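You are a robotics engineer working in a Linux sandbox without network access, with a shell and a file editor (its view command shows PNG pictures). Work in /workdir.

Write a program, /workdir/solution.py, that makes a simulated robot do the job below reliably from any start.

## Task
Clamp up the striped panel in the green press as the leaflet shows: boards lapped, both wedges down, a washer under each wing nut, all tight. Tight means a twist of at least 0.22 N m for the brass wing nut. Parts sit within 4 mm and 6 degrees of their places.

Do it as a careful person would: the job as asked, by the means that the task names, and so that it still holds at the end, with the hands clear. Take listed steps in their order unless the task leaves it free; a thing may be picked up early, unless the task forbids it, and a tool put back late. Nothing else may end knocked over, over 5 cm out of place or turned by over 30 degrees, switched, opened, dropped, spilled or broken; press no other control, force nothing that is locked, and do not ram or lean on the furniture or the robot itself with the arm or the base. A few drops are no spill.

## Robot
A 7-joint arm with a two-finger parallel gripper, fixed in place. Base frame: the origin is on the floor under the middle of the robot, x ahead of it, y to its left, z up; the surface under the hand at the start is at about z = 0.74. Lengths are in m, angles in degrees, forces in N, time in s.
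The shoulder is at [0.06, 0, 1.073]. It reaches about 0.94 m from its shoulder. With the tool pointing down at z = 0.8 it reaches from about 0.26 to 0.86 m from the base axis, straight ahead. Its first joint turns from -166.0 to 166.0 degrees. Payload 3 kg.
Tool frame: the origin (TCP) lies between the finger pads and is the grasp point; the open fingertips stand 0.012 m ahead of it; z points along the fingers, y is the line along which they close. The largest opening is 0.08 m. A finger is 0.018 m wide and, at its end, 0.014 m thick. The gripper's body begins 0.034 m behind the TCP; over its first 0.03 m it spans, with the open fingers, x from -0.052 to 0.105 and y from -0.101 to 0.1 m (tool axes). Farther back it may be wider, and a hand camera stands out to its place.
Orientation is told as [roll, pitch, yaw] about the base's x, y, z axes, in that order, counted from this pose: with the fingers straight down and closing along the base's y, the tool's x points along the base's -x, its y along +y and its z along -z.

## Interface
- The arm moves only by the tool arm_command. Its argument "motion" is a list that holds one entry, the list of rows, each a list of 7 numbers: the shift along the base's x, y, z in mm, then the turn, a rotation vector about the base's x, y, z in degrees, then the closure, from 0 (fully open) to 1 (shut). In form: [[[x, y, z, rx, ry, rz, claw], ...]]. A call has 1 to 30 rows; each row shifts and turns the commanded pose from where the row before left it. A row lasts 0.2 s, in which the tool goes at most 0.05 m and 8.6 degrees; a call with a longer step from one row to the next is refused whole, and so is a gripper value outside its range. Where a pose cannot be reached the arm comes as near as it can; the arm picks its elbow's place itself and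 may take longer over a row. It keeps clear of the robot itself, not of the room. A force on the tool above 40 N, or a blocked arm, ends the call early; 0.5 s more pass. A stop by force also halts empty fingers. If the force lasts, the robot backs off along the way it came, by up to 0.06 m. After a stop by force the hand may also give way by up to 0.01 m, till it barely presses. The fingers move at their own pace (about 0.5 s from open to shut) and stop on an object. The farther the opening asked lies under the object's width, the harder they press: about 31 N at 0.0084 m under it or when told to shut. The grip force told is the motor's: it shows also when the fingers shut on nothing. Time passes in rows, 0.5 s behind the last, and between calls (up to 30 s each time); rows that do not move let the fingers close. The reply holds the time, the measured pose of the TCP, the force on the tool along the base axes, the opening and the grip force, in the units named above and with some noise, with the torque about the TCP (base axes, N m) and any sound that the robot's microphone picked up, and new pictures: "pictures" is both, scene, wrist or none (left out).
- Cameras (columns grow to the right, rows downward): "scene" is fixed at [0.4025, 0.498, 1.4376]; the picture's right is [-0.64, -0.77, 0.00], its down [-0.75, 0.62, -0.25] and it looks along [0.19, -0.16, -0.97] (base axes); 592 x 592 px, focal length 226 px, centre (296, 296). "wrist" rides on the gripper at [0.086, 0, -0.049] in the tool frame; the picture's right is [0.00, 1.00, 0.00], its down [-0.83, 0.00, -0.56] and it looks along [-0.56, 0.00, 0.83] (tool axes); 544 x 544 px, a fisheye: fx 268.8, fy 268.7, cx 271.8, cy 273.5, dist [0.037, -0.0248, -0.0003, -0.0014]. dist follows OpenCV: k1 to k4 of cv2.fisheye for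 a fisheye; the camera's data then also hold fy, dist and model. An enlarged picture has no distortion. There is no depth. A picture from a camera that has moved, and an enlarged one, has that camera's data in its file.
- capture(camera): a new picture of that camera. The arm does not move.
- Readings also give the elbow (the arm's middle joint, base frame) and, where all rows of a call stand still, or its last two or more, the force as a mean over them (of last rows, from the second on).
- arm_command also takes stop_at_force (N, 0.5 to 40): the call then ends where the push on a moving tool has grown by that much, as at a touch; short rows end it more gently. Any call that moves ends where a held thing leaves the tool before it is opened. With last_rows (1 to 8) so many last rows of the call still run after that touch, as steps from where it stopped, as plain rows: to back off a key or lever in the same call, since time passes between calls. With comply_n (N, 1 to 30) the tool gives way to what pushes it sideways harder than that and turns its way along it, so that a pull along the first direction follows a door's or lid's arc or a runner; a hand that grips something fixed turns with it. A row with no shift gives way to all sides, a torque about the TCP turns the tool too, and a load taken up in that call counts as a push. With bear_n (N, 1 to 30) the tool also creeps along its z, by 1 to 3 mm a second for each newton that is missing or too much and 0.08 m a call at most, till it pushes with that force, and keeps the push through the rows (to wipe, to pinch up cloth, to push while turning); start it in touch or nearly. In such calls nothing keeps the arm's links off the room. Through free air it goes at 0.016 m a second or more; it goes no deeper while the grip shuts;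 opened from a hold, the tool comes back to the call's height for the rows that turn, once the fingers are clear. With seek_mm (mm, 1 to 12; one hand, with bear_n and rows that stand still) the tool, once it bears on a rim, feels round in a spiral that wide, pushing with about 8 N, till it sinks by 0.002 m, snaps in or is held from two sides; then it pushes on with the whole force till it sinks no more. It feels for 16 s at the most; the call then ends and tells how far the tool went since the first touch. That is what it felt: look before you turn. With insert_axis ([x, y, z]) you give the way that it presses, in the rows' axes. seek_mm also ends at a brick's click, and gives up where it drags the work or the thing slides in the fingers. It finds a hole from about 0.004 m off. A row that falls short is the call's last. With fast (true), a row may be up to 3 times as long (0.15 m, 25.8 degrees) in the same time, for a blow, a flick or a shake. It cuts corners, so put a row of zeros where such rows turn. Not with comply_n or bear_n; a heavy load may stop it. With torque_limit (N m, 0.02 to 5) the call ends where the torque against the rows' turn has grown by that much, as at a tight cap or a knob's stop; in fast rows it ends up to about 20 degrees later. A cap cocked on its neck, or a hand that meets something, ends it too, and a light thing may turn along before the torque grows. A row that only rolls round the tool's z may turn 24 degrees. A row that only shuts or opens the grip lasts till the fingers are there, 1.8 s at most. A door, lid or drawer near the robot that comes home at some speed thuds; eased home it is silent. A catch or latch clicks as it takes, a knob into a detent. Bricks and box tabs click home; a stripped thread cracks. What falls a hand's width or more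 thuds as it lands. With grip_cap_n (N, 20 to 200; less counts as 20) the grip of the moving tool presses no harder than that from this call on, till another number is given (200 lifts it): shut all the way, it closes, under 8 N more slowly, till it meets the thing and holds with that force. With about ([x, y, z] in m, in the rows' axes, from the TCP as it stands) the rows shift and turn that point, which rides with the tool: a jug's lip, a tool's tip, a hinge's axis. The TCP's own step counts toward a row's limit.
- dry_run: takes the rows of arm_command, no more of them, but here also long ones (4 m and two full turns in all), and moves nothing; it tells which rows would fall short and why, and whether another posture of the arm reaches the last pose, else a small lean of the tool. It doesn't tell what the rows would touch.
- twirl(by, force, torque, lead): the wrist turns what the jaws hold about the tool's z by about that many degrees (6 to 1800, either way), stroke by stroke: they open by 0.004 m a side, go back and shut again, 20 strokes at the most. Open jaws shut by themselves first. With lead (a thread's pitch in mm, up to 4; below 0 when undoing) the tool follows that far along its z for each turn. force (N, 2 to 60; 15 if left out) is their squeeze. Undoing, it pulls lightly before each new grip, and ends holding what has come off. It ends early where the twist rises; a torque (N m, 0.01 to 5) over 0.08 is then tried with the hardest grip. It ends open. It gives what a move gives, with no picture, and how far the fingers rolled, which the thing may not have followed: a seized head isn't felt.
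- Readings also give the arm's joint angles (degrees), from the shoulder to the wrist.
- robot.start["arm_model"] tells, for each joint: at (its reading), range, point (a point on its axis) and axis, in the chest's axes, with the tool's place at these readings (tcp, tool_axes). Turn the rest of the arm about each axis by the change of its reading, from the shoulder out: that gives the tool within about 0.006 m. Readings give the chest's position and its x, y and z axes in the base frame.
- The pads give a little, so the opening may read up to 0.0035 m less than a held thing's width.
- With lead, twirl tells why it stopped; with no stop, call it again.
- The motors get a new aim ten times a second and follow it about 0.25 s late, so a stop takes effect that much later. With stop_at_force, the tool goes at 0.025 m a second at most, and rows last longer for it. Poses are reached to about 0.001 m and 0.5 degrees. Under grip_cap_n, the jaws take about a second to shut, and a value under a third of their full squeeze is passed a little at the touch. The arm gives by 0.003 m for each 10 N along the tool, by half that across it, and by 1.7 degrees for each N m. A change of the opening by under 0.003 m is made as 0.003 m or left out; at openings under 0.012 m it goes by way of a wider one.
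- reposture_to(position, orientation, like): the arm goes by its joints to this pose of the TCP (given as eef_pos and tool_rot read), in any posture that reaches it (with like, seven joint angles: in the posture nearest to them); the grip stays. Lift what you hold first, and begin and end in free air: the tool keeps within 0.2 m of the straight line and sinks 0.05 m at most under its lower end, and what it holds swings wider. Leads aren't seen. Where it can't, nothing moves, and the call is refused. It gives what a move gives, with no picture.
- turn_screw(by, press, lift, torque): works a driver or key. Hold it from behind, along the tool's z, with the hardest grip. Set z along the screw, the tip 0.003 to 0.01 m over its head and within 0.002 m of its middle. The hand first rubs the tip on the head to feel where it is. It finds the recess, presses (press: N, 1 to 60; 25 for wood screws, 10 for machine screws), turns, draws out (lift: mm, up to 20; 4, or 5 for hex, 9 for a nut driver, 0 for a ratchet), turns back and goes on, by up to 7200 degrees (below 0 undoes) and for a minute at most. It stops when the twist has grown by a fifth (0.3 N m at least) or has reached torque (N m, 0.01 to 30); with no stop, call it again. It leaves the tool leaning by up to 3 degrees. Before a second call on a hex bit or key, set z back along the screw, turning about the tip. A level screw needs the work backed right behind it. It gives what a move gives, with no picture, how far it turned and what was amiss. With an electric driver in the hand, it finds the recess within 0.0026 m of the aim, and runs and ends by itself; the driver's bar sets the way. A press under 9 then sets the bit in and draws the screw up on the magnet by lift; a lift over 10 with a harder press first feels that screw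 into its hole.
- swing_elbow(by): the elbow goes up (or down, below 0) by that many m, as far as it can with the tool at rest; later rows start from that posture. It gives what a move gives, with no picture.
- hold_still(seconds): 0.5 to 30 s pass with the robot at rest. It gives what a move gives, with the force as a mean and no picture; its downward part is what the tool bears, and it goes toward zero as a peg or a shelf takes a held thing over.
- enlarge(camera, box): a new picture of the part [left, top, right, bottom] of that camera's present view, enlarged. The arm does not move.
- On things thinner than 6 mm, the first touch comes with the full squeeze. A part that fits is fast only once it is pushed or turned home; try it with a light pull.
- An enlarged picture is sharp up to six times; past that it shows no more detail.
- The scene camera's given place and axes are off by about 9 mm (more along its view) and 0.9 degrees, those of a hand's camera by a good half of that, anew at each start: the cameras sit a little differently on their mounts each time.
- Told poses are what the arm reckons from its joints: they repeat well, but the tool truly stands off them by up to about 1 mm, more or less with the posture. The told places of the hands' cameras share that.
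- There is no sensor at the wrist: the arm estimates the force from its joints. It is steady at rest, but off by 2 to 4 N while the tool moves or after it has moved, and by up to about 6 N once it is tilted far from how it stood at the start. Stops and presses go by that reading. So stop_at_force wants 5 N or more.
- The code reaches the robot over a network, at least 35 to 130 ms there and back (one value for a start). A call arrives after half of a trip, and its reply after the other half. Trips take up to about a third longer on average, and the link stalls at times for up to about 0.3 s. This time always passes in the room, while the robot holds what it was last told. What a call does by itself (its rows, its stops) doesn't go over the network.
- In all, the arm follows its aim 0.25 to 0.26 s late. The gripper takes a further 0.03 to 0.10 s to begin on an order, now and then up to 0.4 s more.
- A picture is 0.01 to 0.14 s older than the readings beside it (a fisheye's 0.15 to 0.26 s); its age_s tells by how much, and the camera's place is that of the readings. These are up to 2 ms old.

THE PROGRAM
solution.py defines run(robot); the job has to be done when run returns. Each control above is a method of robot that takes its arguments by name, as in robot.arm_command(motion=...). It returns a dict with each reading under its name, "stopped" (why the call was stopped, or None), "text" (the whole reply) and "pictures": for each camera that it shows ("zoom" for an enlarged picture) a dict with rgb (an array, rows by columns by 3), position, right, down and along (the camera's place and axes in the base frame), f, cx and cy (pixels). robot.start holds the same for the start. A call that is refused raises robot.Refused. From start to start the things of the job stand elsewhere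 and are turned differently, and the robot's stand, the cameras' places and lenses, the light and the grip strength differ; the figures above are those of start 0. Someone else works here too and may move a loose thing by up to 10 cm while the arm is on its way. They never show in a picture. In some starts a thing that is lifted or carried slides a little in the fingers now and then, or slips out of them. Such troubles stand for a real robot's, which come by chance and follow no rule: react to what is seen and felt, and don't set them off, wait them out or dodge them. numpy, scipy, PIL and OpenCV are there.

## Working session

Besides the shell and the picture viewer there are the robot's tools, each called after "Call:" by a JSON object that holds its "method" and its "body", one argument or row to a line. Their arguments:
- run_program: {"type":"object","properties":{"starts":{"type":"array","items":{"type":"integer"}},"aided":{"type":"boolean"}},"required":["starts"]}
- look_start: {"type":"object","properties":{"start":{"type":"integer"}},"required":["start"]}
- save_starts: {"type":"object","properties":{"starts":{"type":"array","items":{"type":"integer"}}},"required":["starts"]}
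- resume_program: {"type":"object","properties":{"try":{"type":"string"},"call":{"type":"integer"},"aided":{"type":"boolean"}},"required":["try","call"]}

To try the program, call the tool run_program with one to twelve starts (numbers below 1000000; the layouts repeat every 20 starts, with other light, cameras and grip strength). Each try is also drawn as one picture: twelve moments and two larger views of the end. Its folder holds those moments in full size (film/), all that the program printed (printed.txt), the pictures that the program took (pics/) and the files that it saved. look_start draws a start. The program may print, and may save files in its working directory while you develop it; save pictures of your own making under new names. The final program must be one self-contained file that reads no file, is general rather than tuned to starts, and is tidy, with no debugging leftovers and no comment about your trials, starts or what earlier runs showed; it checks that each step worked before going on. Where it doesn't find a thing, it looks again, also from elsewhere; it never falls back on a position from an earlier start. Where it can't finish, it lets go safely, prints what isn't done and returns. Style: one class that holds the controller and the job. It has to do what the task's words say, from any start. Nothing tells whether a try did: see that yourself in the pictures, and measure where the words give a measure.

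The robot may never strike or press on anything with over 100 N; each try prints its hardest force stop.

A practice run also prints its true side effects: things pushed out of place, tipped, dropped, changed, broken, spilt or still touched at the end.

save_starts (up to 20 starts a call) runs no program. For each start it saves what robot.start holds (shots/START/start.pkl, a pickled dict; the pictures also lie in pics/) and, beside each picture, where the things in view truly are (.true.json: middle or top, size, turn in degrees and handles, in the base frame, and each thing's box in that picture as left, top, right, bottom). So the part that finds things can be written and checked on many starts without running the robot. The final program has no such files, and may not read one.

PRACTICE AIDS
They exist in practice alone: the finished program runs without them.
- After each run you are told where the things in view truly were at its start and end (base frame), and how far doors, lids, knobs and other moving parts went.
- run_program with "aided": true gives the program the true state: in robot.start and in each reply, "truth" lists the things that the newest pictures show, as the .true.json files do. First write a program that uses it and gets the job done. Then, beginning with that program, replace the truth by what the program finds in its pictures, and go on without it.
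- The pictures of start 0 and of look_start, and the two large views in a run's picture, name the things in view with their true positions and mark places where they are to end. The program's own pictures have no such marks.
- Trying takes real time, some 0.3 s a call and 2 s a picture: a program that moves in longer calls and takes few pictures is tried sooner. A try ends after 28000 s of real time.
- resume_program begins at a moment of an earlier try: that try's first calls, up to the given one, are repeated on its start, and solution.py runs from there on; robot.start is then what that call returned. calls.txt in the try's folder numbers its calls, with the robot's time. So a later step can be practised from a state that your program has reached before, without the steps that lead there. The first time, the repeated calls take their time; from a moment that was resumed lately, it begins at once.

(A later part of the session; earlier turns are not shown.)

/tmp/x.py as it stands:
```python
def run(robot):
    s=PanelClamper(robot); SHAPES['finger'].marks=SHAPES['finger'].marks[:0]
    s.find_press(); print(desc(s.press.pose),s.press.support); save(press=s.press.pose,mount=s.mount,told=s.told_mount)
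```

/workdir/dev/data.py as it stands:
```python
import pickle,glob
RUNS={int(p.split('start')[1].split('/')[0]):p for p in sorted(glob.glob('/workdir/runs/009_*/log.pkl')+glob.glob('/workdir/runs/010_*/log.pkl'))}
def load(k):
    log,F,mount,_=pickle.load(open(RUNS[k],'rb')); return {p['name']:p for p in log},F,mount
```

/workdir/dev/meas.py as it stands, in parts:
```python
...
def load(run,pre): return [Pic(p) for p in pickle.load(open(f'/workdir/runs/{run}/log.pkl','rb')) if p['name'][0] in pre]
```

```bash
cd /workdir && cat src/g_handle.py dev/hook.py dev/build.sh dev/off.py dev/show.py
```

```text
    # ------------------------------------------------------------ planning

    def obstacles(self, without=None):
        return [part for part in self.furniture + self.fixed + self.loose if part is not without]

    def reaches(self, tool):
        """Whether the arm comes to a pose and to one before it, with some reach to spare."""
        outward = 5 * MM * unit(np.r_[tool[:2, 3] - self.chest[:2, 3], 0])
        return all(self.joints_for(shifted(along_tool(tool, -back), outward)) is not None
                   for back in (0, APPROACH))

    def pick_option(self, part, grip):
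        """The slack of each finger and the cost of taking a part by a grip, or None."""
        tool = part.pose @ grip.pose
        lean = angle_between(tool[:3, 2], -UP)
        if lean > 60:
            return None
        obstacles = self.obstacles(without=part)
        gaps = {}
        for slack in (5 * MM, 3.2 * MM, 2 * MM):
            gaps[slack] = min(slack, hand_gap(tool, grip.width + 2 * slack, obstacles + [part]))
            if gaps[slack] > 0.7 * slack:
                break
        slack = max(gaps, key=lambda slack: round(gaps[slack], 4))
        gap = min(gaps[slack], hand_gap(tool, grip.width, obstacles),
                  hand_gap(along_tool(tool, -0.012), grip.width + 2 * slack, obstacles))
        if gap < 0.5 * MM or not self.reaches(tool):
            return None
        shunned = sum(np.abs(tool - failed).max() < 0.02 for failed in self.failed_picks)
        return slack, grip.cost + lean / 30 + max(0.0, 3 - gap / MM) + 3 * shunned

    def release_height(self, goal, grip, most):
        """How far over its goal a part must be let go for the hand to touch nothing, or None."""
        obstacles = self.obstacles(without=self.wanted)
        for rise in np.r_[0:6:0.5, 6:most / MM + 0.1:1] * MM:
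            tool = shifted(goal, UP * rise) @ grip.pose
            if rise <= most and min(hand_gap(tool, grip.width + extra, obstacles, 1.2 * MM)
                                    for extra in (0, 2 * RELEASE_SLACK)) >= 1.2 * MM:
                return rise
        return None

    def plan(self, part, grips, goals_for, most_drop):
        """The cheapest way to take a part and to bring it to one of the (goal, cost) pairs."""
        best, self.wanted = None, part
        for grip in sorted(grips, key=lambda grip: grip.cost):
            option = None if best and grip.cost >= best.cost else self.pick_option(part, grip)
            if option is None:
                continue
            slack, pick_cost = option
            for goal, goal_cost in sorted(goals_for(grip), key=lambda pair: pair[1])[:12]:
                if best and pick_cost + goal_cost >= best.cost:
                    break
                drop = self.release_height(goal, grip, most_drop)
                if drop is not None and self.reaches(shifted(goal, UP * drop) @ grip.pose):
                    cost = pick_cost + goal_cost + drop / (5 * MM)
                    if best is None or cost < best.cost:
                        best = SimpleNamespace(grip=grip, slack=slack, goal=goal, drop=drop, cost=cost)
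        return best

    def plan_for_press(self, part, place, turns, most_drop):
        """A plan that brings a part to a place in the press, turned by one of the turns."""
        ahead = self.bench_frame(0, 0, 0)[:3, 1]

        def goals_for(grip):
            goals = [place @ pose(rotation=turn(UP, angle)) for angle in turns]
            return [(goal, angle_between(-(goal @ grip.pose)[:3, 0], ahead) / 120) for goal in goals]

        return self.plan(part, [grip for grip in GRIPS[part.kind] if grip.exact], goals_for, most_drop)

    # ------------------------------------------------------------ handling

    def lower(self, target, force=8):
        """Goes to a pose, the last stretch slowly; tells whether it got there without a touch."""
        way = target[:3, 3] - self.tool[:3, 3]
        near = shifted(target, -unit(way) * min(np.linalg.norm(way), 0.012))
        rows = rows_between(self.tool, near, 4.5) + rows_between(near, target, 2.5)
        return self.command(rows, stop_at_force=force)

    def see_again(self, part):
        """Corrects a part's pose by one more picture; tells whether it is still there."""
        view = self.look(apply(part.pose, part.shape.points) + 0.01 * unit(part.shape.points @ part.pose[:3, :3].T))
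        fit(part, [view], self.obstacles(without=part), reach=2.5, doubt=spread((1.5, 1.5, 0.4), (0.5, 0.5, 1.5)))
        return part.support > 0.35

    def pick(self, part, plan):
        grip = plan.grip
        self.set_opening(grip.width + 2 * plan.slack)
        self.travel(along_tool(part.pose @ grip.pose, -APPROACH), rest=2)
        self.loose.remove(part)
        if not self.see_again(part):
            raise Mishap(f"the {part.kind} is no longer where it was")
        tool = part.pose @ grip.pose
        self.failed_picks.append(tool)
        self.move(along_tool(tool, -0.028), stride=15)
        if not self.lower(tool) or np.linalg.norm((self.tool - tool)[:3, 3]) > 1.5 * MM:
            raise Mishap(f"the fingers did not get round the {part.kind}")
        self.set_opening(0)
        if not -4.5 * MM < self.opening - grip.width < 2 * MM:
            raise Mishap(f"the fingers did not close on the {part.kind}")
        self.failed_picks.pop()
        part.in_hand, self.held = inverse(grip.pose), part
        if not self.move(shifted(self.tool, 0.015 * UP), stride=6):
            raise Mishap(f"the {part.kind} did not come up")

    def see_in_hand(self, view):
        """Finds how the held part sits in the fingers. They square it, but it may slide between them."""
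        part = self.held
        part.pose = view.tool @ part.in_hand
        fit(part, [view], reach=2.5, doubt=spread((2, 0.3, 1), (0.3, 3, 0.3)), play=EXACT, axes=view.tool[:3, :3])
        part.in_hand = inverse(view.tool) @ part.pose

    def drift(self, view, others=()):
        """What the arm's reckoning is off by in this posture, as told by the press in a view."""
        seen = thing("press", self.press.pose)
        fit(seen, [view], [*self.placed, *others], reach=2, doubt=spread((0.5, 0.5, 0.02), 0.002), play=EXACT)
        return seen.pose @ inverse(self.press.pose)

    def hover(self, goal):
        """Holds the part just over its goal; returns the tool's pose that would put it there."""
        part, rise = self.held, 0.0
        while min(gap_between(thing(part.kind, shifted(goal, UP * rise)), other) for other in self.fixed) < 3 * MM:
            rise += MM
        self.travel(shifted(goal, UP * (rise + 0.006)) @ inverse(part.in_hand), rest=2)
        for _ in range(3):
            view = self.look(apply(self.tool, block((-30, 75), (-60, 60), (5, 30)) * MM))
            self.see_in_hand(view)
            self.last_drift = self.drift(view, [part])
            seated = self.last_drift @ goal @ inverse(part.in_hand)
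            off = self.tool[:3, 3] - seated[:3, 3]
            self.move(shifted(seated, UP * rise), stride=10, rest=1)
            if np.linalg.norm(off[:2]) < 1.5 * MM:
                break
        self.settle(shifted(seated, UP * rise))
        return seated

    def let_go(self, width):
        self.held = None
        self.set_opening(width + 2 * RELEASE_SLACK)
        self.move(along_tool(self.tool, -APPROACH), stride=12, rest=2)

    def see_placed(self, part, goal):
        """Finds a part near its goal in the press; returns how it is off, in the goal's axes."""
        view = self.look(apply(self.tool, block((-60, 90), (-80, 80), (45, 80)) * MM))
        part.pose = goal
        view.camera = inverse(self.drift(view, [part])) @ view.camera
        fit(part, [view], self.fixed, reach=3, doubt=spread((2, 2, 0.7), 1), play=EXACT)
        return inverse(goal) @ part.pose

    def put(self, plan):
        part = self.held
        seated = self.hover(plan.goal)
        if not self.lower(shifted(seated, UP * plan.drop)):
            if self.tool[2, 3] > seated[2, 3] + plan.drop + 2 * MM:
                raise Mishap(f"the {part.kind} did not go in")
        self.let_go(plan.grip.width)
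        off = self.see_placed(part, plan.goal)
        self.placed.append(part)
        return off


import pickle as _pk, time as _tm, os as _os
np.set_printoptions(precision=2,suppress=True,linewidth=170)
LOG=[]; NOTES=[]; CALLS=[0]
def desc(T): return f"{T[:3,3]*1e3} {Rotation.from_matrix(T[:3,:3]).as_euler('xyz',degrees=True)}"
class Counting:
    def __init__(s,r): s._r=r
    def __getattr__(s,n):
        a=getattr(s._r,n)
        if n in('start','Refused'): return a
        def f(**k):
            CALLS[0]+=1; r=a(**k)
            if r.get('stopped'): print('   [%d] %s stopped: %s'%(CALLS[0],n,r['stopped']),r.get('force'),r.get('ft_torque'))
            if 'sound' in r.get('text',''): print('   [%d] sound:'%CALLS[0],[l for l in r['text'].split('\n') if 'sound' in l])
            return r
        return f
def _wrap(name,after=None,before=None):
    old=getattr(PanelClamper,name,None)
    if old is None: return
    def f(self,*a,**k):
        t=_tm.process_time(); b=before(self,*a,**k) if before else None
        r=old(self,*a,**k)
        if after: after(self,r,b,_tm.process_time()-t,*a,**k)
        return r
    setattr(PanelClamper,name,f)
def _lk(self,v,b,t,*a,**k):
    LOG.append(SimpleNamespace(**{k:x for k,x in vars(v).items() if k in('f','centre','tool','camera','opening')},jpg=cv2.imencode('.jpg',v.rgb[...,::-1],[1,97])[1],tag=getattr(self,'tag',''),call=CALLS[0],parts=[]))
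_wrap('look',_lk)
def _mark(*parts): LOG[-1].parts+=[(p.kind,p.pose.copy()) for p in parts]
def _tag(t):
    def f(self,*a,**k): self.tag=t if isinstance(t,str) else t(self,*a,**k)
    return f
def _ex(self,r,b,t,name,rough):
    n=dict(self.note); p=n.pop('part'); NOTES.append(dict(n,tag=self.tag,kind=p.kind,pose=p.pose,support=p.support,walnut=p.walnut))
    print(self.tag,p.kind,'W' if p.walnut else '',desc(p.pose),'sup %.2f'%p.support,np.array([x.support for x in p.rivals]) if len(p.rivals)>1 else '',getattr(p,'tint',''),'cpu %.1f'%t,'' if r else 'REJECTED')
_wrap('examine',_ex,_tag(lambda s,name,rough:f'{name}{len(NOTES)}'))
_wrap('survey',None,_tag(lambda s,*a:f'survey{CALLS[0]}'))
_wrap('find_press',lambda s,*a:print('press',desc(s.press.pose),'%.2f'%s.press.support),_tag('press'))
_wrap('locate_leaflet',lambda s,*a:print('leaflet',[(desc(inverse(s.press.pose)@f.pose),round(f.support,2)) for f in s.furniture]),_tag('leaflet'))
def _sa(self,r,b,t,part): _mark(part); print('  again',(part.pose-b)[:3,3]*1e3,'rot %.1f'%np.degrees(Rotation.from_matrix(part.pose[:3,:3]@b[:3,:3].T).magnitude()),'sup %.2f'%part.support)
def _sab(self,part): self.tag='again'; return part.pose.copy()
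_wrap('see_again',_sa,_sab)
def _ih(self,r,b,t,view):
    LOG[-1].tag='hand'; p=self.held; _mark(p); print('  in hand',(p.in_hand-b)[:3,3]*1e3,Rotation.from_matrix(p.in_hand[:3,:3]@b[:3,:3].T).as_rotvec(degrees=True),'sup %.2f'%p.support,'open %.1f'%(self.opening*1e3))
_wrap('see_in_hand',_ih,lambda s,v:s.held.in_hand.copy())
def _dr(self,r,b,t,view,others=()):
    q=view.tool[:3,3]; LOG[-1].parts.append(('press',r@self.press.pose)); print('  drift',(apply(r,q)-q)*1e3)
_wrap('drift',_dr)
def _sp(self,r,b,t,part,goal,*a,**k): LOG[-1].tag='placed'; _mark(part); print('  placed',desc(inverse(self.press.pose)@part.pose),'sup %.2f'%part.support)
_wrap('see_placed',_sp)
def _pl(self,r,b,t,part,*a,**k): print('  plan',part.kind,part.pose[:3,3]*1e3,'none' if r is None else f'grip {desc(r.grip.pose)} slack {r.slack*1e3:.1f} drop {r.drop*1e3:.1f} cost {r.cost:.1f}','cpu %.1f'%t)
_wrap('plan',_pl)
def _slim(x):
    if isinstance(x,list): return [_slim(y) for y in x]
    if isinstance(x,SimpleNamespace) and hasattr(x,'kind'): return SimpleNamespace(**{k:v for k,v in vars(x).items() if k not in('shape','rivals')})
    return x
def _fat(x):
    if isinstance(x,list): return [_fat(y) for y in x]
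    if isinstance(x,SimpleNamespace) and hasattr(x,'kind'): x.shape=SHAPES[x.kind]; x.number=next(NUMBERS)
    return x
def checkpoint(s,name=''):
    d={k:_slim(v) for k,v in vars(s).items() if k not in('robot','note','reading','wanted')}; d['lens']={k:v for k,v in s.lens.items() if k!='rgb'}
    d['reading']={k:v for k,v in s.reading.items() if k!='pictures'}
    _pk.dump(d,open(f'ck_{CALLS[0]}.pkl','wb')); print(f'== call {CALLS[0]} t={s.reading["time_s"]:.0f} cpu={_tm.process_time():.0f}',name)
def restore(robot,run,call,at=None):
    s=PanelClamper.__new__(PanelClamper)
    for k,v in _pk.load(open(f'/workdir/runs/{run}/ck_{call}.pkl','rb')).items(): setattr(s,k,_fat(v))
    s.robot=Counting(robot); CALLS[0]=at or call
    if 'eef_pos' in robot.start: s.reading=robot.start
    return s
def save(s=None,**more):
    if s is not None and s.press: more.update(press=s.press.pose,mount=s.mount,furniture=[(f.kind,f.pose) for f in s.furniture])
    _pk.dump(dict(views=LOG,notes=NOTES,**more),open('log.pkl','wb'))
#!/bin/sh
# build.sh            -> final solution.py ; build.sh x.py -> with dev hook and x.py's run()
cd /workdir
if [ -n "$1" ]; then cat src/[a-y]_*.py dev/hook.py "$@" > solution.py; else cat src/[a-z]_*.py > solution.py; fi
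python3 -m py_compile solution.py
# offline: exec this, then s=offline(run,call)
import glob,sys,time
exec(compile(''.join(open(f).read() for f in sorted(glob.glob('/workdir/src/[a-y]_*.py')))+open('/workdir/dev/hook.py').read(),'all','exec'))
def offline(run,call): return restore(SimpleNamespace(start={}),run,call)
exec(open('/workdir/dev/lib.py').read())
# show.py run cols sel...   sel = tag prefix, or #call, or #a-b
D=loadlog(sys.argv[1]); ims=[]
def want(v):
    for a in sys.argv[3:]:
        if a[0]=='#':
            lo,_,hi=a[1:].partition('-')
            if int(lo)<=v.call<=int(hi or lo): return True
        elif v.tag==a or (a[-1]=='*' and v.tag.startswith(a[:-1])): return True
for v in D['views']:
    if want(v):
        parts=v.parts+[thing(n['kind'],n['pose']) for n in D['notes'] if n['tag']==v.tag]
        im=v.rgb[...,::-1].copy()
        for p in parts: overlay(v,[p],parts,(0,255,255) if p.kind=='press' else (255,0,255),im)
        ims.append(label(im,f'{v.tag} {v.call}'))
c=int(sys.argv[2]); sheet(ims,c,sz=None if c<=3 else 1800//c)
```

```bash
cd /workdir && cat dev/lib.py; ls runs/026_start0 runs/013_start5 runs/014_start6 runs/012_start0 shots shots/0 pics | head -120; du -sh runs; sed -n '/^def run/,$p' solution.py; ls /tmp/*.py
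```

```text
import sys,glob,pickle,time
sys.path.insert(0,'/workdir/dev')
for f in sorted(glob.glob('/workdir/src/[a-d]_*.py')): exec(compile(open(f).read(),f,'exec'))
from data import *
np.set_printoptions(precision=2,suppress=True,linewidth=160)
def views_of(L,mount,names,err=np.zeros(6)):
    return [make_view(L[n],camera_pose(L[n])@inverse(mount),nudged(mount,err),L[n]['opening']) for n in names]
def overlay(view,parts,others=(),col=(255,0,255),im=None):
    im=view.rgb[...,::-1].copy() if im is None else im
    for p in parts:
        e=visible_edges(p,view,[o for o in others if o is not p])
        for q in project(view,apply(p.pose,e[:,:3])): cv2.circle(im,tuple((q*16).round().astype(int).tolist()),12,col,-1,cv2.LINE_AA,4)
    return im
def sheet(ims,cols,name='/tmp/a.png',sz=None):
    ims=[cv2.resize(i,(sz,sz),interpolation=cv2.INTER_AREA) if sz else i for i in ims]
    while len(ims)%cols: ims.append(ims[0]*0)
    cv2.imwrite(name,np.vstack([np.hstack(ims[i:i+cols]) for i in range(0,len(ims),cols)]))
def label(im,t): cv2.putText(im,str(t),(5,22),0,.7,(0,255,0),2); return im
def desc(T): return f"{T[:3,3]*1e3} rpy {Rotation.from_matrix(T[:3,:3]).as_euler('xyz',degrees=True)}"
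import json
KIND={'oak caul':'caul','thick washer':'washer','beech wedge':'wedge','walnut edge board':'first board','pale edge board':'last board','pale lapped board':'lapped board','walnut lapped board':'lapped board'}
def truth(k):
    out=[]
    for t in json.load(open(f'/workdir/shots/{k%20}/pics/000_scene.true.json'))['things']:
        if t['name'] in KIND: out.append(thing(KIND[t['name']],pose(t['centre'],turn(UP,t['yaw'])),name=t['name'],tilt=t['tilt']))
    return out
def loadlog(run):
    D=pickle.load(open(f'/workdir/runs/{run}/log.pkl','rb')); V=[]
    for v in D['views']:
        w=make_view(dict(rgb=cv2.imdecode(v.jpg,1)[...,::-1].copy() if hasattr(v,'call') else cv2.imdecode(v.jpg,1),f=v.f,cx=v.centre[0]+.5,cy=v.centre[1]+.5),v.tool,inverse(v.tool)@v.camera,v.opening); w.tag=v.tag; w.parts=[thing(*p) for p in getattr(v,'parts',[])]; w.call=getattr(v,'call',0); V.append(w)
    D['views']=V; return D
pics:

runs/012_start0:
calls.txt
film.png
printed.txt
solution.py

runs/013_start5:
calls.txt
film.png
log.pkl
printed.txt
solution.py

runs/014_start6:
calls.txt
film.png
log.pkl
printed.txt
solution.py

runs/026_start0:
calls.txt
ck_685.pkl
ck_735.pkl
ck_825.pkl
film.png
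log.pkl
printed.txt
solution.py

shots:
0
1
10
1001
11
12
13
14
15
16
17
18
19
2
21
26
27
3
33
4
46
5
6
7
8
9

shots/0:
pics
start.pkl
467M	runs
def run(robot):
    s=restore(robot,'025_start0',669)
    P=s.press.pose; inP=lambda: apply(inverse(P),s.tool[:3,3])*1e3
    def st(t=''): print(t,inP(),'yaw %.1f'%s.reading['tool_rot'][2],P[:3,:3].T@s.reading['force'],'Tz %.3f'%s.reading['ft_torque'][2],'op %.1f'%(s.opening*1e3))
    Z=np.zeros(6); s.held=None
    def see(x,y,z,yaw):
        at=lambda z,yaw: pose(apply(P,np.array([x,y,z])*MM),tool_axes(yaw))
        v=s.look(apply(s.tool, block((-25, 25), (-25, 25), (-10, 28)) * MM))
        nut=thing('nut',at(z,yaw)@pose(rotation=FINGERS_DOWN)); w=thing('washer',at(48,0)@pose(rotation=FINGERS_DOWN))
        fit(nut,[v],s.fixed,reach=2,doubt=spread((.5,.5,2),(.1,.1,5)),play=EXACT); w.pose[:2,3]=nut.pose[:2,3]
        fit(w,[v],[nut],reach=1.5,doubt=spread((.25,.25,1),.1),play=EXACT); _mark(nut,w)
        print('nut',desc(inverse(P)@nut.pose),'%.2f'%nut.support,'washer',desc(inverse(P)@w.pose),'%.2f'%w.support); return (inverse(P)@nut.pose)[:3,3]/MM
    try:
        s.set_opening(0.05); s.move(shifted(s.tool,0.04*UP))
        s.loose=[]
        part=s.examine('nut',P@pose(np.array([424.7,-76.1,-4])*MM)); s.loose.append(part)
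        x,y,_=STUDS[2]/MM
        plan=s.plan_for_press(part,P@pose(np.array([x,y,67.5])*MM),(0,),0.02); s.pick(part,plan)
        yaw=heading(apply(P,STUDS[2]))+135; y+=1
        at=lambda z,yaw: pose(apply(P,np.array([x,y,z])*MM),tool_axes(yaw))
        up=(inverse(part.in_hand))[2,3]/MM
        s.travel(at(75+up,yaw),rest=2); checkpoint(s,'hover2')
        s.move(at(61.5+up,yaw),stride=1.5,rest=2); st('down')
        z=63.1
        for k in range(14):
            s.command([[0,0,-0.07,0,0,-20]]*9); z-=0.625
            s.set_opening(0.05); s.move(at(z+13,yaw),at(z+9.5,yaw),rest=2)
            if k%3==0 or z<58: z=see(x,y,z,yaw)[2]
            if z<56.8: break
            s.set_opening(0)
        checkpoint(s,'both near')
        done=False
        for k in range(4):
            s.set_opening(0); st('shut')
            for i in range(45):
                s.command([[0,0,0,0,0,-4]]); T=s.reading['ft_torque'][2]; print('%.2f'%T,end=' ')
                if T>0.5: done=True; break
            print(); st('turned'); s.look(apply(s.tool, block((-25, 25), (-25, 25), (-10, 28)) * MM))
            if done: break
            z-=0.6; s.set_opening(0.05); s.move(at(z+13,yaw),at(z+9.5,yaw),rest=2); see(x,y,z,yaw)
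        checkpoint(s,'tight')
    finally: save(s)
/tmp/collect.py
/tmp/m1.py
/tmp/m2.py
/tmp/m3.py
/tmp/m4.py
/tmp/m5.py
/tmp/q.py
/tmp/r1.py
/tmp/r2.py
/tmp/r3.py
/tmp/r4.py
/tmp/r5.py
/tmp/r6.py
/tmp/r7.py
/tmp/r8.py
/tmp/t1.py
/tmp/t10.py
/tmp/t11.py
/tmp/t12.py
/tmp/t13.py
/tmp/t14.py
/tmp/t15.py
/tmp/t16.py
/tmp/t2.py
/tmp/t20.py
/tmp/t21.py
/tmp/t3.py
/tmp/t4.py
/tmp/t5.py
/tmp/t6.py
/tmp/t7.py
/tmp/t8.py
/tmp/t9.py
/tmp/v1.py
/tmp/v2.py
/tmp/v3.py
/tmp/v4.py
/tmp/x.py
```

View /workdir/start0/pics/000_scene.png

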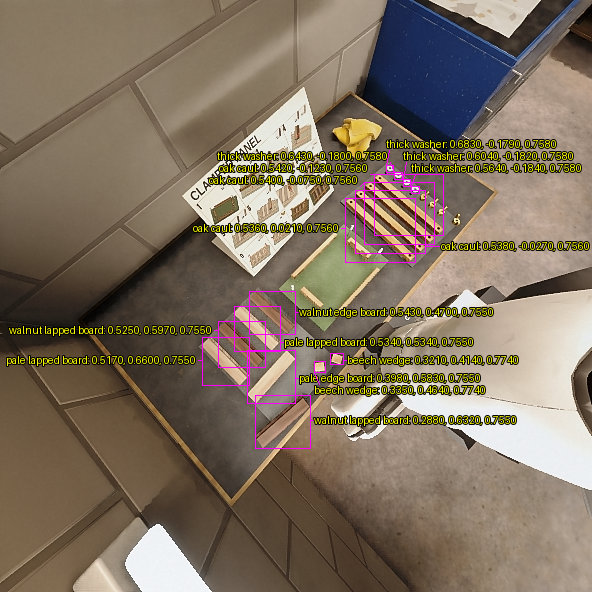

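```bash
cd /workdir && cat runs/026_start0/printed.txt | cut -c1-200 | head -150; cat runs/019_start0/printed.txt | cut -c1-200 | head -80
```

```text
nut0 nut  [ 485.31 -187.03  752.85] [  0.36   0.01 -87.46] sup 0.79   cpu 1.6 
  plan nut [ 485.31 -187.03  752.85] grip [ 0.  0. 11.] [180.   0.  -0.] slack 5.0 drop 0.0 cost 1.6 cpu 0.2
  again [-0.09 -0.22 -0.03] rot 0.0 sup 0.69
== call 685 t=1146 cpu=3 hover2
down [-131.63   56.88   73.47] yaw 169.9 [2.54 0.2  1.2 ] Tz 0.050 op 18.1
nut [-131.94   56.64   62.9 ] [   0.02    0.07 -107.06] 0.72 washer [-132.07   56.93   48.36] [-0.03 -0.07 83.11] 0.88
nut [-132.25   56.89   60.75] [  -0.01    0.06 -107.13] 0.72 washer [-132.45   57.23   48.07] [-0.03 -0.07 83.11] 0.89
nut [-132.12   56.37   59.15] [   0.03    0.07 -104.95] 0.75 washer [-132.39   56.69   48.5 ] [-0.03 -0.07 83.11] 0.93
nut [-132.37   57.23   57.48] [   0.      0.07 -111.41] 0.41 washer [-132.47   57.49   47.7 ] [-0.04 -0.08 83.11] 0.79
nut [-132.22   57.24   56.89] [   0.      0.07 -109.91] 0.35 washer [-132.34   57.5    47.78] [-0.04 -0.08 83.11] 0.81
nut [-132.42   57.23   56.26] [   0.01    0.07 -109.71] 0.34 washer [-132.52   57.49   47.81] [-0.04 -0.08 83.11] 0.81
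== call 735 t=1270 cpu=4 both near
shut [-132.49   57.3    65.67] yaw 169.5 [ 1.27 -1.16 -0.4 ] Tz 0.030 op 17.0
0.03 -0.14 -0.05 0.02 0.05 -0.08 0.07 0.04 -0.05 0.01 0.04 -0.02 -0.06 -0.06 -0.07 -0.04 -0.01 0.08 0.00 -0.05 0.02 0.11 -0.03 0.03 0.04 -0.05 0.03 0.13 -0.06 -0.16 -0.14 0.08 0.01 0.16 -0.03 -0.01 -0
turned [-132.24   57.67   65.07] yaw -10.4 [ 2.78 -0.34  1.6 ] Tz -0.130 op 17.0
nut [-132.34   57.19   55.63] [   0.01    0.07 -109.92] 0.32 washer [-132.42   57.44   47.87] [-0.04 -0.08 83.11] 0.85
shut [-132.4    57.18   66.87] yaw 169.9 [ 0.2  -0.02 -0.2 ] Tz -0.090 op 17.0
-0.01 -0.02 0.00 -0.09 0.03 0.02 -0.11 -0.18 -0.06 -0.06 -0.05 0.00 -0.05 0.01 0.03 0.08 -0.05 -0.01 0.07 0.00 -0.06 0.10 0.14 0.13 0.07 0.04 0.15 0.04 0.20 0.22 0.30 0.17 0.30 0.22 0.33 0.45 0.38 0.6
turned [-132.36   57.48   66.47] yaw 19.1 [2.64 0.18 0.8 ] Tz 0.610 op 18.1
== call 825 t=1348 cpu=4 tight
[96.88 21.53 71.67] (array([0.94, 1.09, 1.  ]), array([-0.21,  0.2 ,  0.15]))
[96.8  21.74 58.57] [1.52 0.92 1.4 ]
[96.89 21.63 56.97] [-0.27  0.23  1.7 ]
[96.79 21.65 56.97] [ 0.24 -1.35  6.8 ]
[96.8  21.75 56.97] [ 0.54 -2.19  9.5 ]
[96.8  21.75 56.87] [ 0.54 -3.81 14.3 ]
[96.58 21.57 56.07] [ 0.78 -4.34 14.7 ]
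[96.79 21.65 54.57] [ 0.2  -5.78 14.69]
[96.57 21.48 52.97] [ 0.99 -5.08 16.29]
[96.57 21.48 52.97] [ 0.94 -6.28 19.69]
[96.58 21.58 52.97] [ 1.26 -7.03 22.19]
[96.58 21.58 52.87] [ 3.06 -7.05 26.89]
[96.57 21.48 52.87] [ 3.39 -7.7  29.29]
[96.48 21.59 52.87] [  2.08 -10.97  34.99]
  plan wedge [319.81 413.34 774.35] grip [ 0.  0. 19.] [180.   0. -90.] slack 5.0 drop 0.0 cost 0.0 cpu 0.1
  again [ 0.87 -0.09 -0.17] rot 0.4 sup 0.96
  in hand [ 0.93 -0.01 -0.04] [-0.01 -0.91 -0.01] sup 0.72 open 25.2
  drift [ 0.5  -0.02 -0.  ]
== call 411 t=709 cpu=1 hover
[ 97.7  -20.07  71.62] (array([ 0.3 , -0.84,  0.2 ]), array([-0.04,  0.1 , -0.07]))
[ 97.34 -20.52  51.02] (array([ 0.17, -1.94,  2.5 ]), array([0.09, 0.19, 0.  ]))
[ 97.32 -20.72  50.82] (array([ 0.43, -3.08,  6.2 ]), array([ 0.05,  0.17, -0.01]))
[ 97.2  -20.81  50.72] (array([ 0.3 , -4.99, 11.59]), array([ 0.06,  0.13, -0.02]))
[ 97.73 -20.66  45.22] (array([-0.95, -1.2 ,  6.3 ]), array([-0.05,  0.01, -0.03]))
[ 97.73 -20.66  44.82] (array([-0.28, -2.3 , 10.5 ]), array([-0.13, -0.02,  0.01]))
[ 97.63 -20.65  43.52] (array([ 0.35, -2.88,  9.8 ]), array([-0.07,  0.03, -0.08]))
[ 97.53 -20.64  41.32] (array([ 1.5, -1.7,  9.7]), array([-0.26,  0.03, -0.  ]))
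[ 97.66 -20.45  39.22] (array([ 0.15, -2.05,  9.6 ]), array([-0.26, -0.11,  0.04]))
[ 97.66 -20.44  37.62] (array([-1.05, -2.  , 10.1 ]), array([-0.26, -0.09, -0.07]))
[ 97.92 -20.78  35.52] (array([-0.79, -3.14, 10.1 ]), array([-0.06, -0.17,  0.04]))
[ 97.72 -20.75  33.82] (array([ 0.32, -3.98,  9.9 ]), array([ 0.02,  0.05, -0.03]))
[ 97.85 -20.56  31.42] (array([ 0.27, -4.38, 10.49]), array([-0.02,  0.04, -0.03]))
  drift [ 0.62 -0.08  0.  ]
  placed [ 97.3  -20.81  30.2 ] [-0.3  -0.06 -0.39] sup 0.56
[ 96.88 -21.78  71.72] (array([ 0.4 , -0.05,  0.8 ]), array([-0.13,  0.15,  0.01]))
[ 96.87 -21.88  58.72] [-0.66 -0.43  1.1 ]
[ 96.9  -21.68  57.92] [ 0.11 -0.72  3.7 ]
[ 96.9  -21.68  57.92] [ 0.09 -1.73  6.9 ]
[ 96.78 -21.87  57.12] [ 0.47 -3.59  9.3 ]
[ 96.88 -21.88  56.02] [ 0.33 -3.88  8.9 ]
[ 96.98 -21.89  54.32] [ 0.59 -3.41  8.7 ]
[ 96.98 -21.88  52.82] [-0.1  -2.42  9.7 ]
[ 96.98 -21.88  52.82] [ 0.48 -3.5  13.8 ]
[ 96.98 -21.88  52.82] [ 0.57 -4.42 16.29]
[ 96.98 -21.88  52.82] [ 0.87 -6.08 21.49]
[ 96.88 -21.87  52.82] [ 1.07 -6.91 24.29]
[ 96.89 -21.77  52.82] [ 1.37 -8.56 29.59]
[ 96.89 -21.77  52.82] [ 1.48 -9.29 32.29]
[97.11 21.8  72.57] (array([-0.26,  0.33,  1.  ]), array([-0.07,  0.08, -0.06]))
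[97.15 22.1  59.17] [-0.37  0.25  0.7 ]
[97.13 21.91 57.57] [0.58 0.63 0.3 ]
[97.05 22.12 56.07] [0.68 0.62 1.1 ]
[96.84 22.05 54.67] [0.81 0.   0.7 ]
[96.63 21.97 52.97] [ 0.68 -0.18  0.4 ]
[96.53 21.99 52.87] [ 0.42 -1.47  5.4 ]
[96.53 21.99 52.87] [ 0.72 -2.31  7.9 ]
[96.54 22.08 52.77] [ 0.72 -4.03 12.6 ]
[96.54 22.09 52.67] [ 1.1  -4.99 15.19]
[96.56 22.18 52.67] [ 1.1  -5.8  17.89]
[96.56 22.18 52.67] [ 1.37 -7.75 22.69]
[96.56 22.18 52.67] [ 1.46 -8.67 25.39]
[96.47 22.3  52.67] [  1.65 -10.41  30.29]
== call 458 t=768 cpu=2 wedges
```

```bash
cd /workdir && for r in 015 016 017 019 022; do echo "#### $r"; sed -n '/^def run/,$p' runs/${r}_start0/solution.py; done
```

```text
#### 015
def run(robot):
    s=PanelClamper(Counting(robot))
    try:
        s.find_press(); s.locate_leaflet(); s.take_stock(); checkpoint(s,'stock')
        for y in (56,-56):
            place=s.press.pose@pose(np.array([0,y,8])*MM)
            part=[p for p in s.loose if p.kind=='caul'][0]
            plan=s.plan_for_press(part,place,(0,180),0.02); s.pick(part,plan); s.put(plan); checkpoint(s,'caul')
    finally: save(s)
#### 016
def run(robot):
    s=restore(robot,'015_start0',206)
    try:
        x=-83.2+0.7
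        for kind,walnut in PANEL[:5]:
            place=s.press.pose@pose(np.array([x,0,23])*MM)
            part=[p for p in s.loose if p.kind==kind and p.walnut==walnut][0]
            plan=s.plan_for_press(part,place,(0,),0.008); s.pick(part,plan); off=s.put(plan); checkpoint(s,'board')
            x+=30.6+max(off[0,3]/MM,-0.3)
    finally: save(s)
#### 017
def run(robot):
    s=restore(robot,'016_start0',307)
    P=s.press.pose; inP=lambda: apply(inverse(P),s.tool[:3,3])*1e3
    try:
        yaw=heading(P[:3,1])
        s.set_opening(0)
        at=lambda x,y,z,yaw=yaw: pose(apply(P,np.array([x,y,z])*MM),tool_axes(yaw))
        s.travel(at(82,0,30.5+25)); s.lower(at(82,0,30.5)); print(inP(),s.reading['force'])
        r=s.move(at(66,0,30.5),stride=1.2,stop_at_force=10); print(r,inP(),P[:3,:3].T@s.reading['force'])
        s.command([np.zeros(6)]*3); print(r,inP(),P[:3,:3].T@s.reading['force'])
        s.move(at(80,0,30.5),at(80,0,80),stride=10,rest=2)
        s.look(apply(P,block((-110,110),(-90,90),(20,30))*MM))
        bs=[p for p in s.placed if 'board' in p.kind]
        for i,b in enumerate(bs): b.pose=P@pose(np.array([-83.2+30*i,0,23])*MM)
        _mark(*bs)
        checkpoint(s,'closed')
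        part=[p for p in s.loose if p.kind=='last board'][0]
        plan=s.plan_for_press(part,P@pose(np.array([66.8+0.8,0,23])*MM),(0,),0.008); s.pick(part,plan); off=s.put(plan); checkpoint(s,'board')
        for y in (22,-22):
            part=[p for p in s.loose if p.kind=='wedge'][0]
            plan=s.plan_for_press(part,P@pose(np.array([97.4,y,30])*MM),(0,180),0.008); s.pick(part,plan); off=s.put(plan); checkpoint(s,'wedge')
        s.set_opening(0)
        for y in (22,-22,22):
            s.travel(at(97.4,y,12+66),rest=2); f0=np.array(s.reading['force'])
            for f in (6,10,10):
                r=s.move(at(97.4,y,12+45),stride=1,stop_at_force=f); s.command([np.zeros(6)]*3); print(y,f,r,inP()-(0,0,12),s.reading['force']-f0)
            s.move(at(97.4,y,12+66))
        s.travel(at(60,0,110,yaw-90),rest=2); s.look(apply(P,block((70,130),(-50,50),(20,60))*MM))
        s.travel(at(97,-100,90,yaw),rest=2); s.look(apply(P,block((70,130),(-50,50),(20,60))*MM))
        checkpoint(s,'pressed')
    finally: save(s)
#### 019
def run(robot):
    s=restore(robot,'017_start0',334,378)
    P=s.press.pose; inP=lambda: apply(inverse(P),s.tool[:3,3])*1e3
    F=lambda: (P[:3,:3].T@s.reading['force'],P[:3,:3].T@s.reading['ft_torque'])
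    yaw=heading(P[:3,1]); at=lambda x,y,z,yaw=yaw: pose(apply(P,np.array([x,y,z])*MM),tool_axes(yaw))
    try:
        s.command([np.zeros(6)])
        w=[p for p in s.loose if p.kind=='wedge'][0]; s.loose.remove(w); w.pose=P@pose(np.array([97.4,22,26])*MM); s.placed.append(w)
        s.set_opening(0)
        def down(y):
            s.travel(at(97.4,y,12+60),rest=2); print(inP(),F())
            for i in range(16):
                s.command([[0,0,-1.5,0,0,0],np.zeros(6),np.zeros(6)]); print(inP()-(0,0,12),F()[0])
                if F()[0][2]>30: break
            s.move(at(97.4,y,12+70))
        down(22)
        part=[p for p in s.loose if p.kind=='wedge'][0]
        plan=s.plan_for_press(part,P@pose(np.array([97.4,-22,30])*MM),(0,180),0.008); s.pick(part,plan)
        seated=s.hover(plan.goal); checkpoint(s,'hover')
        s.lower(shifted(seated,0.022*UP)); print(inP(),F())
        for i in range(12):
            s.command([[0,0,-2,0,0,0],np.zeros(6),np.zeros(6)]); print(inP()-(0,0,19),F())
            if F()[0][2]>25: break
        s.let_go(plan.grip.width); s.see_placed(part,plan.goal); part.pose=P@pose(np.array([97.4,-22,26])*MM); s.placed.append(part)
        s.set_opening(0)
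        down(-22); down(22)
        checkpoint(s,'wedges')
    finally: save(s)
#### 022
def run(robot):
    s=restore(robot,'020_start0',478)
    P=s.press.pose; inP=lambda: apply(inverse(P),s.tool[:3,3])*1e3
    try:
        for y in (-56,):
            part=[p for p in s.loose if p.kind=='caul'][0]
            plan=s.plan_for_press(part,P@pose(np.array([0,y,38])*MM),(0,180),0.02); s.pick(part,plan); s.put(plan); checkpoint(s,'caul')
        for x,y,_ in STUDS:
            part=[p for p in s.loose if p.kind=='washer'][0]
            part.pose[2,3]=0.7575
            plan=s.plan_for_press(part,P@pose((x,y,0.048)),range(0,360,15),0.02); s.pick(part,plan); s.put(plan); checkpoint(s,'washer')
    finally: save(s)
```

```bash
cd /workdir && cat runs/015_start0/printed.txt | cut -c1-220; cat runs/022_start0/printed.txt | cut -c1-200; tail -5 runs/026_start0/calls.txt | cut -c1-300
```

```text
press [509.62 243.73 759.32] [ -0.07   0.04 -83.11] 0.83
leaflet [('[ 31.5  193.99 -17.91] [ 0.24  0.11 93.92]', np.float64(0.93))]
caul0 caul  [539.25 -74.77 755.6 ] [0.08 0.08 2.42] sup 0.76   cpu 0.6 
caul1 caul  [ 541.19 -122.73  755.51] [-0.21  0.08  2.42] sup 0.75   cpu 0.6 
caul2 caul  [537.16 -26.86 755.71] [0.08 0.1  2.4 ] sup 0.76   cpu 0.7 
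caul3 caul  [535.01  20.94 755.53] [ 0.26 -0.01  2.33] sup 0.75   cpu 0.6 
board4 first board W [542.45 470.   754.57] [  0.17  -0.15 -82.08] sup 0.60 [0.55 0.44 0.6  0.43 0.49 0.54 0.55 0.44 0.6  0.43 0.49 0.54] [ 0.38  0.12 -0.09] cpu 2.6 
board5 lapped board W [524.74 596.91 754.24] [  0.34   0.15 -82.12] sup 0.58 [0.58 0.37 0.53 0.39 0.54 0.46 0.58 0.37 0.54 0.39 0.54 0.46] [ 0.28 -0.   -0.22] cpu 2.9 
board6 last board  [397.53 582.47 754.76] [0.23 0.53 7.96] sup 0.70 [0.54 0.49 0.51 0.51 0.7  0.58] [0.43 0.4  0.33] cpu 1.1 
board7 last board  [ 806.72 -203.96  761.  ] [-9.25  3.17  0.49] sup 0.20 [0.13 0.18 0.15 0.15 0.14 0.18 0.19 0.15 0.16 0.15 0.2  0.17] [ 0.23  0.22 -0.17] cpu 3.3 REJECTED
board8 lapped board  [533.4  533.59 754.77] [  0.29  -0.14 -82.15] sup 0.63 [0.63 0.4  0.56 0.42 0.56 0.47 0.63 0.4  0.56 0.42 0.56 0.47] [0.75 0.67 0.62] cpu 2.9 
board9 lapped board  [516.13 660.35 754.02] [  0.4    0.03 -82.24] sup 0.65 [0.65 0.41 0.57 0.38 0.61 0.5  0.65 0.41 0.57 0.38 0.61 0.5 ] [0.91 0.85 0.78] cpu 3.2 
board10 lapped board W [287.07 630.95 754.72] [ 0.1   0.41 -0.44] sup 0.66 [0.66 0.43 0.61 0.45 0.6  0.55 0.66 0.43 0.61 0.45 0.6  0.55] [0.34 0.18 0.08] cpu 3.5 
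wedge11 wedge  [334.18 464.11 773.79] [ 0.19  0.15 57.68] sup 0.82 [0.82 0.45 0.4  0.41]  cpu 1.1 
wedge12 wedge  [ 685.12 -179.51  777.01] [ 2.1  -0.48 99.5 ] sup 0.16 [0.16 0.15 0.16 0.08 0.13 0.11 0.11 0.1 ]  cpu 3.4 REJECTED
wedge13 wedge  [800.37  46.44 768.34] [ 18.3  -48.54 153.11] sup 0.27 [0.17 0.19 0.16 0.2  0.27 0.21 0.25 0.2 ]  cpu 3.4 REJECTED
wedge14 wedge  [319.81 413.34 774.35] [ 0.16  0.34 31.48] sup 0.90 [0.9  0.45 0.37 0.43]  cpu 1.0 
washer15 washer  [ 681.76 -178.75  758.56] [-0.12 -0.11  0.64] sup 0.93   cpu 0.5 
washer16 washer  [ 642.47 -180.35  758.83] [-0.05  0.04 -0.4 ] sup 0.93   cpu 0.6 
washer17 washer  [ 602.94 -182.04  758.73] [-0.03 -0.03 -1.72] sup 0.91   cpu 0.5 
washer18 washer  [ 563.55 -183.72  758.64] [-0.12 -0.02 -1.81] sup 0.92   cpu 0.5 
nut19 nut  [ 524.38 -185.33  753.09] [-0.44  0.01 92.46] sup 0.79   cpu 1.0 
nut20 nut  [ 824.78 -257.25  749.56] [-72.34 -14.5  -70.61] sup 0.13 [0.11 0.13]  cpu 4.4 REJECTED
nut21 nut  [ 807.24 -188.84  760.34] [-91.26 -78.63 -48.25] sup 0.18 [0.11 0.18]  cpu 5.0 REJECTED
nut22 nut  [291.26 157.58 751.64] [ 91.79 -15.16 -83.45] sup 0.26 [0.15 0.26]  cpu 4.6 REJECTED
== call 166 t=328 cpu=58 stock
  plan caul [539.25 -74.77 755.6 ] grip [-42.   0.  12.] [180.   0. 180.] slack 5.0 drop 15.0 cost 3.8 cpu 2.7
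  again [-0.03  0.    0.2 ] rot 0.3 sup 0.78
  in hand [-0.09 -0.11  0.35] [-0.03 -0.3  -0.14] sup 0.74 open 21.4
  drift [-0.06 -0.79  1.67]
  drift [-0.05 -0.21  0.65]
  placed [ 1.15 56.19  8.59] [  0.08   0.2  179.93] sup 0.87
== call 186 t=365 cpu=61 caul
  plan caul [ 541.19 -122.73  755.51] grip [-42.   0.  12.] [180.   0. 180.] slack 5.0 drop 15.0 cost 3.8 cpu 2.8
  again [-0.02 -0.1   0.26] rot 0.2 sup 0.75
  in hand [-0.28 -0.03 -0.2 ] [-0.   -0.23  0.17] sup 0.81 open 21.4
  drift [-0.24 -0.25 -0.26]
  drift [ 0.02 -0.6  -0.15]
  placed [  1.12 -56.55   8.68] [  0.09   0.17 179.93] sup 0.87
== call 206 t=399 cpu=64 caul
  plan caul [535.01  20.94 755.53] grip [-30.   0.  12.] [180. -20. 180.] slack 5.0 drop 0.0 cost 2.6 cpu 0.7
  again [-0.01  0.    0.12] rot 0.1 sup 0.62
  in hand [-0.61 -0.02 -0.1 ] [0.01 0.01 0.1 ] sup 0.82 open 21.2
  drift [ 0.35 -0.45 -0.  ]
  drift [ 0.41 -0.36 -0.  ]
  placed [ -0.11 -56.65  38.36] [  -0.03    0.74 -179.94] sup 0.83
== call 498 t=830 cpu=3 caul
  plan washer [ 681.76 -178.75  757.5 ] grip [ 0.   0.  10.8] [180.   0. 180.] slack 5.0 drop 1.5 cost 0.3 cpu 3.4
  again [ 0.21 -0.23  0.2 ] rot 0.1 sup 0.85
  in hand [-0.01  0.07 -0.2 ] [ 0.01  0.26 -0.  ] sup 0.66 open 22.7
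  drift [0.16 0.05 0.  ]
  drift [0.89 0.09 0.  ]
  placed [131.15  55.35  48.49] [ 0.07 -0.42 89.99] sup 0.71
== call 518 t=865 cpu=7 washer
  plan washer [ 642.47 -180.35  757.5 ] grip [ 0.   0.  10.8] [180.   0. 180.] slack 5.0 drop 3.0 cost 0.6 cpu 8.6
  again [ 0.06 -0.09  0.28] rot 0.1 sup 0.85
  in hand [-0.52  0.11 -0.18] [ 0.02 -0.31 -0.  ] sup 0.67 open 22.7
  drift [ 0.75 -0.01 -0.  ]
  drift [ 1.16 -0.09  0.  ]
  placed [132.04 -56.02  48.49] [ 0.18 -0.51 90.  ] sup 0.65
== call 538 t=902 cpu=15 washer
  plan washer [ 602.94 -182.04  757.5 ] grip [ 0.   0.  10.8] [180.   0. 180.] slack 5.0 drop 1.0 cost 0.2 cpu 1.8
  again [ 0.1  -0.14  0.23] rot 0.1 sup 0.86
  in hand [-0.88  0.04  0.16] [-0.01  0.67 -0.  ] sup 0.71 open 22.7
  drift [ 0.21  0.36 -0.  ]
  drift [0.08 0.2  0.  ]
  placed [-131.87   56.49   48.27] [ 0.1  -0.06 90.  ] sup 0.60
== call 558 t=934 cpu=18 washer
  plan washer [ 563.55 -183.72  757.5 ] grip [ 0.   0.  10.8] [180.   0.  60.] slack 5.0 drop 0.0 cost 0.0 cpu 0.2
  again [0.88 0.37 0.37] rot 0.1 sup 0.83
  in hand [ 0.16 -0.01  0.14] [-0.01  0.76 -0.  ] sup 0.65 open 22.3
  drift [ 0.34  0.15 -0.  ]
  drift [ 0.44  0.13 -0.  ]
  placed [-132.22  -56.05   48.36] [  -0.07    0.03 -150.  ] sup 0.69
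== call 578 t=966 cpu=18 washer
821 1345.2 s arm_command
822 1346.0 s arm_command
823 1346.8 s arm_command
824 1347.7 s arm_command
825 1347.8 s enlarge
```

```bash
cd /workdir
cp -r src dev/src4; python3 - <<'E'
import pickle,numpy as np
np.set_printoptions(precision=3,suppress=True)
d=pickle.load(open('shots/0/start.pkl','rb'))
for k,v in d['arm_model'].items(): print(k,np.array(v))
print([k for k in d])
E
cat runs/013_start*/printed.txt runs/014_start6/printed.txt | grep -E '^(nut|==)' | cut -c1-120
```

```text
at [ 63.02 -13.6   -4.96 132.03  -1.34  61.53  58.82]
range [[-164.  164.]
 [ -99.   99.]
 [-164.  164.]
 [   6.  174.]
 [-164.  164.]
 [ -33.  179.]
 [-209.  119.]]
point [[ 0.06   0.     0.   ]
 [ 0.06   0.     0.   ]
 [ 0.026 -0.066  0.307]
 [ 0.069  0.002  0.327]
 [ 0.266  0.323  0.216]
 [ 0.266  0.323  0.216]
 [ 0.311  0.399  0.109]]
axis [[ 0.     0.     1.   ]
 [-0.891  0.454  0.   ]
 [-0.107 -0.21   0.972]
 [-0.85   0.527  0.02 ]
 [ 0.455  0.752 -0.477]
 [-0.856  0.517 -0.   ]
 [ 0.    -0.    -1.   ]]
slides [False False False False False False False]
tcp [0.311 0.399 0.009]
tool_axes [[-1. -0. -0.]
 [-0.  1. -0.]
 [ 0. -0. -1.]]
['stopped', 'text', 'time_s', 'eef_pos', 'tool_rot', 'force', 'ft_torque', 'gripper_width', 'gripper_force', 'joint angles', 'elbow', 'chest position', 'chest axes', 'pictures', 'arm_model']
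nut8 nut [ 355.22 -334.37  753.39] rpy [-0.27 -0.03 79.1 ] sup 0.80 [np.float64(0.8)] cpu 1.1
nut9 nut [ 393.97 -342.    753.26] rpy [-0.33 -0.01 79.2 ] sup 0.79 [np.float64(0.79)] cpu 1.1
nut10 nut [ 251.66 -176.15  750.65] rpy [ 123.51    0.7  -114.39] sup 0.71 [np.float64(0.71), np.float64(0.71)] cpu 5.8
nut11 nut [ 260.85 -316.1   753.51] rpy [ -0.13   0.09 179.73] sup 0.78 [np.float64(0.78)] cpu 1.2
```

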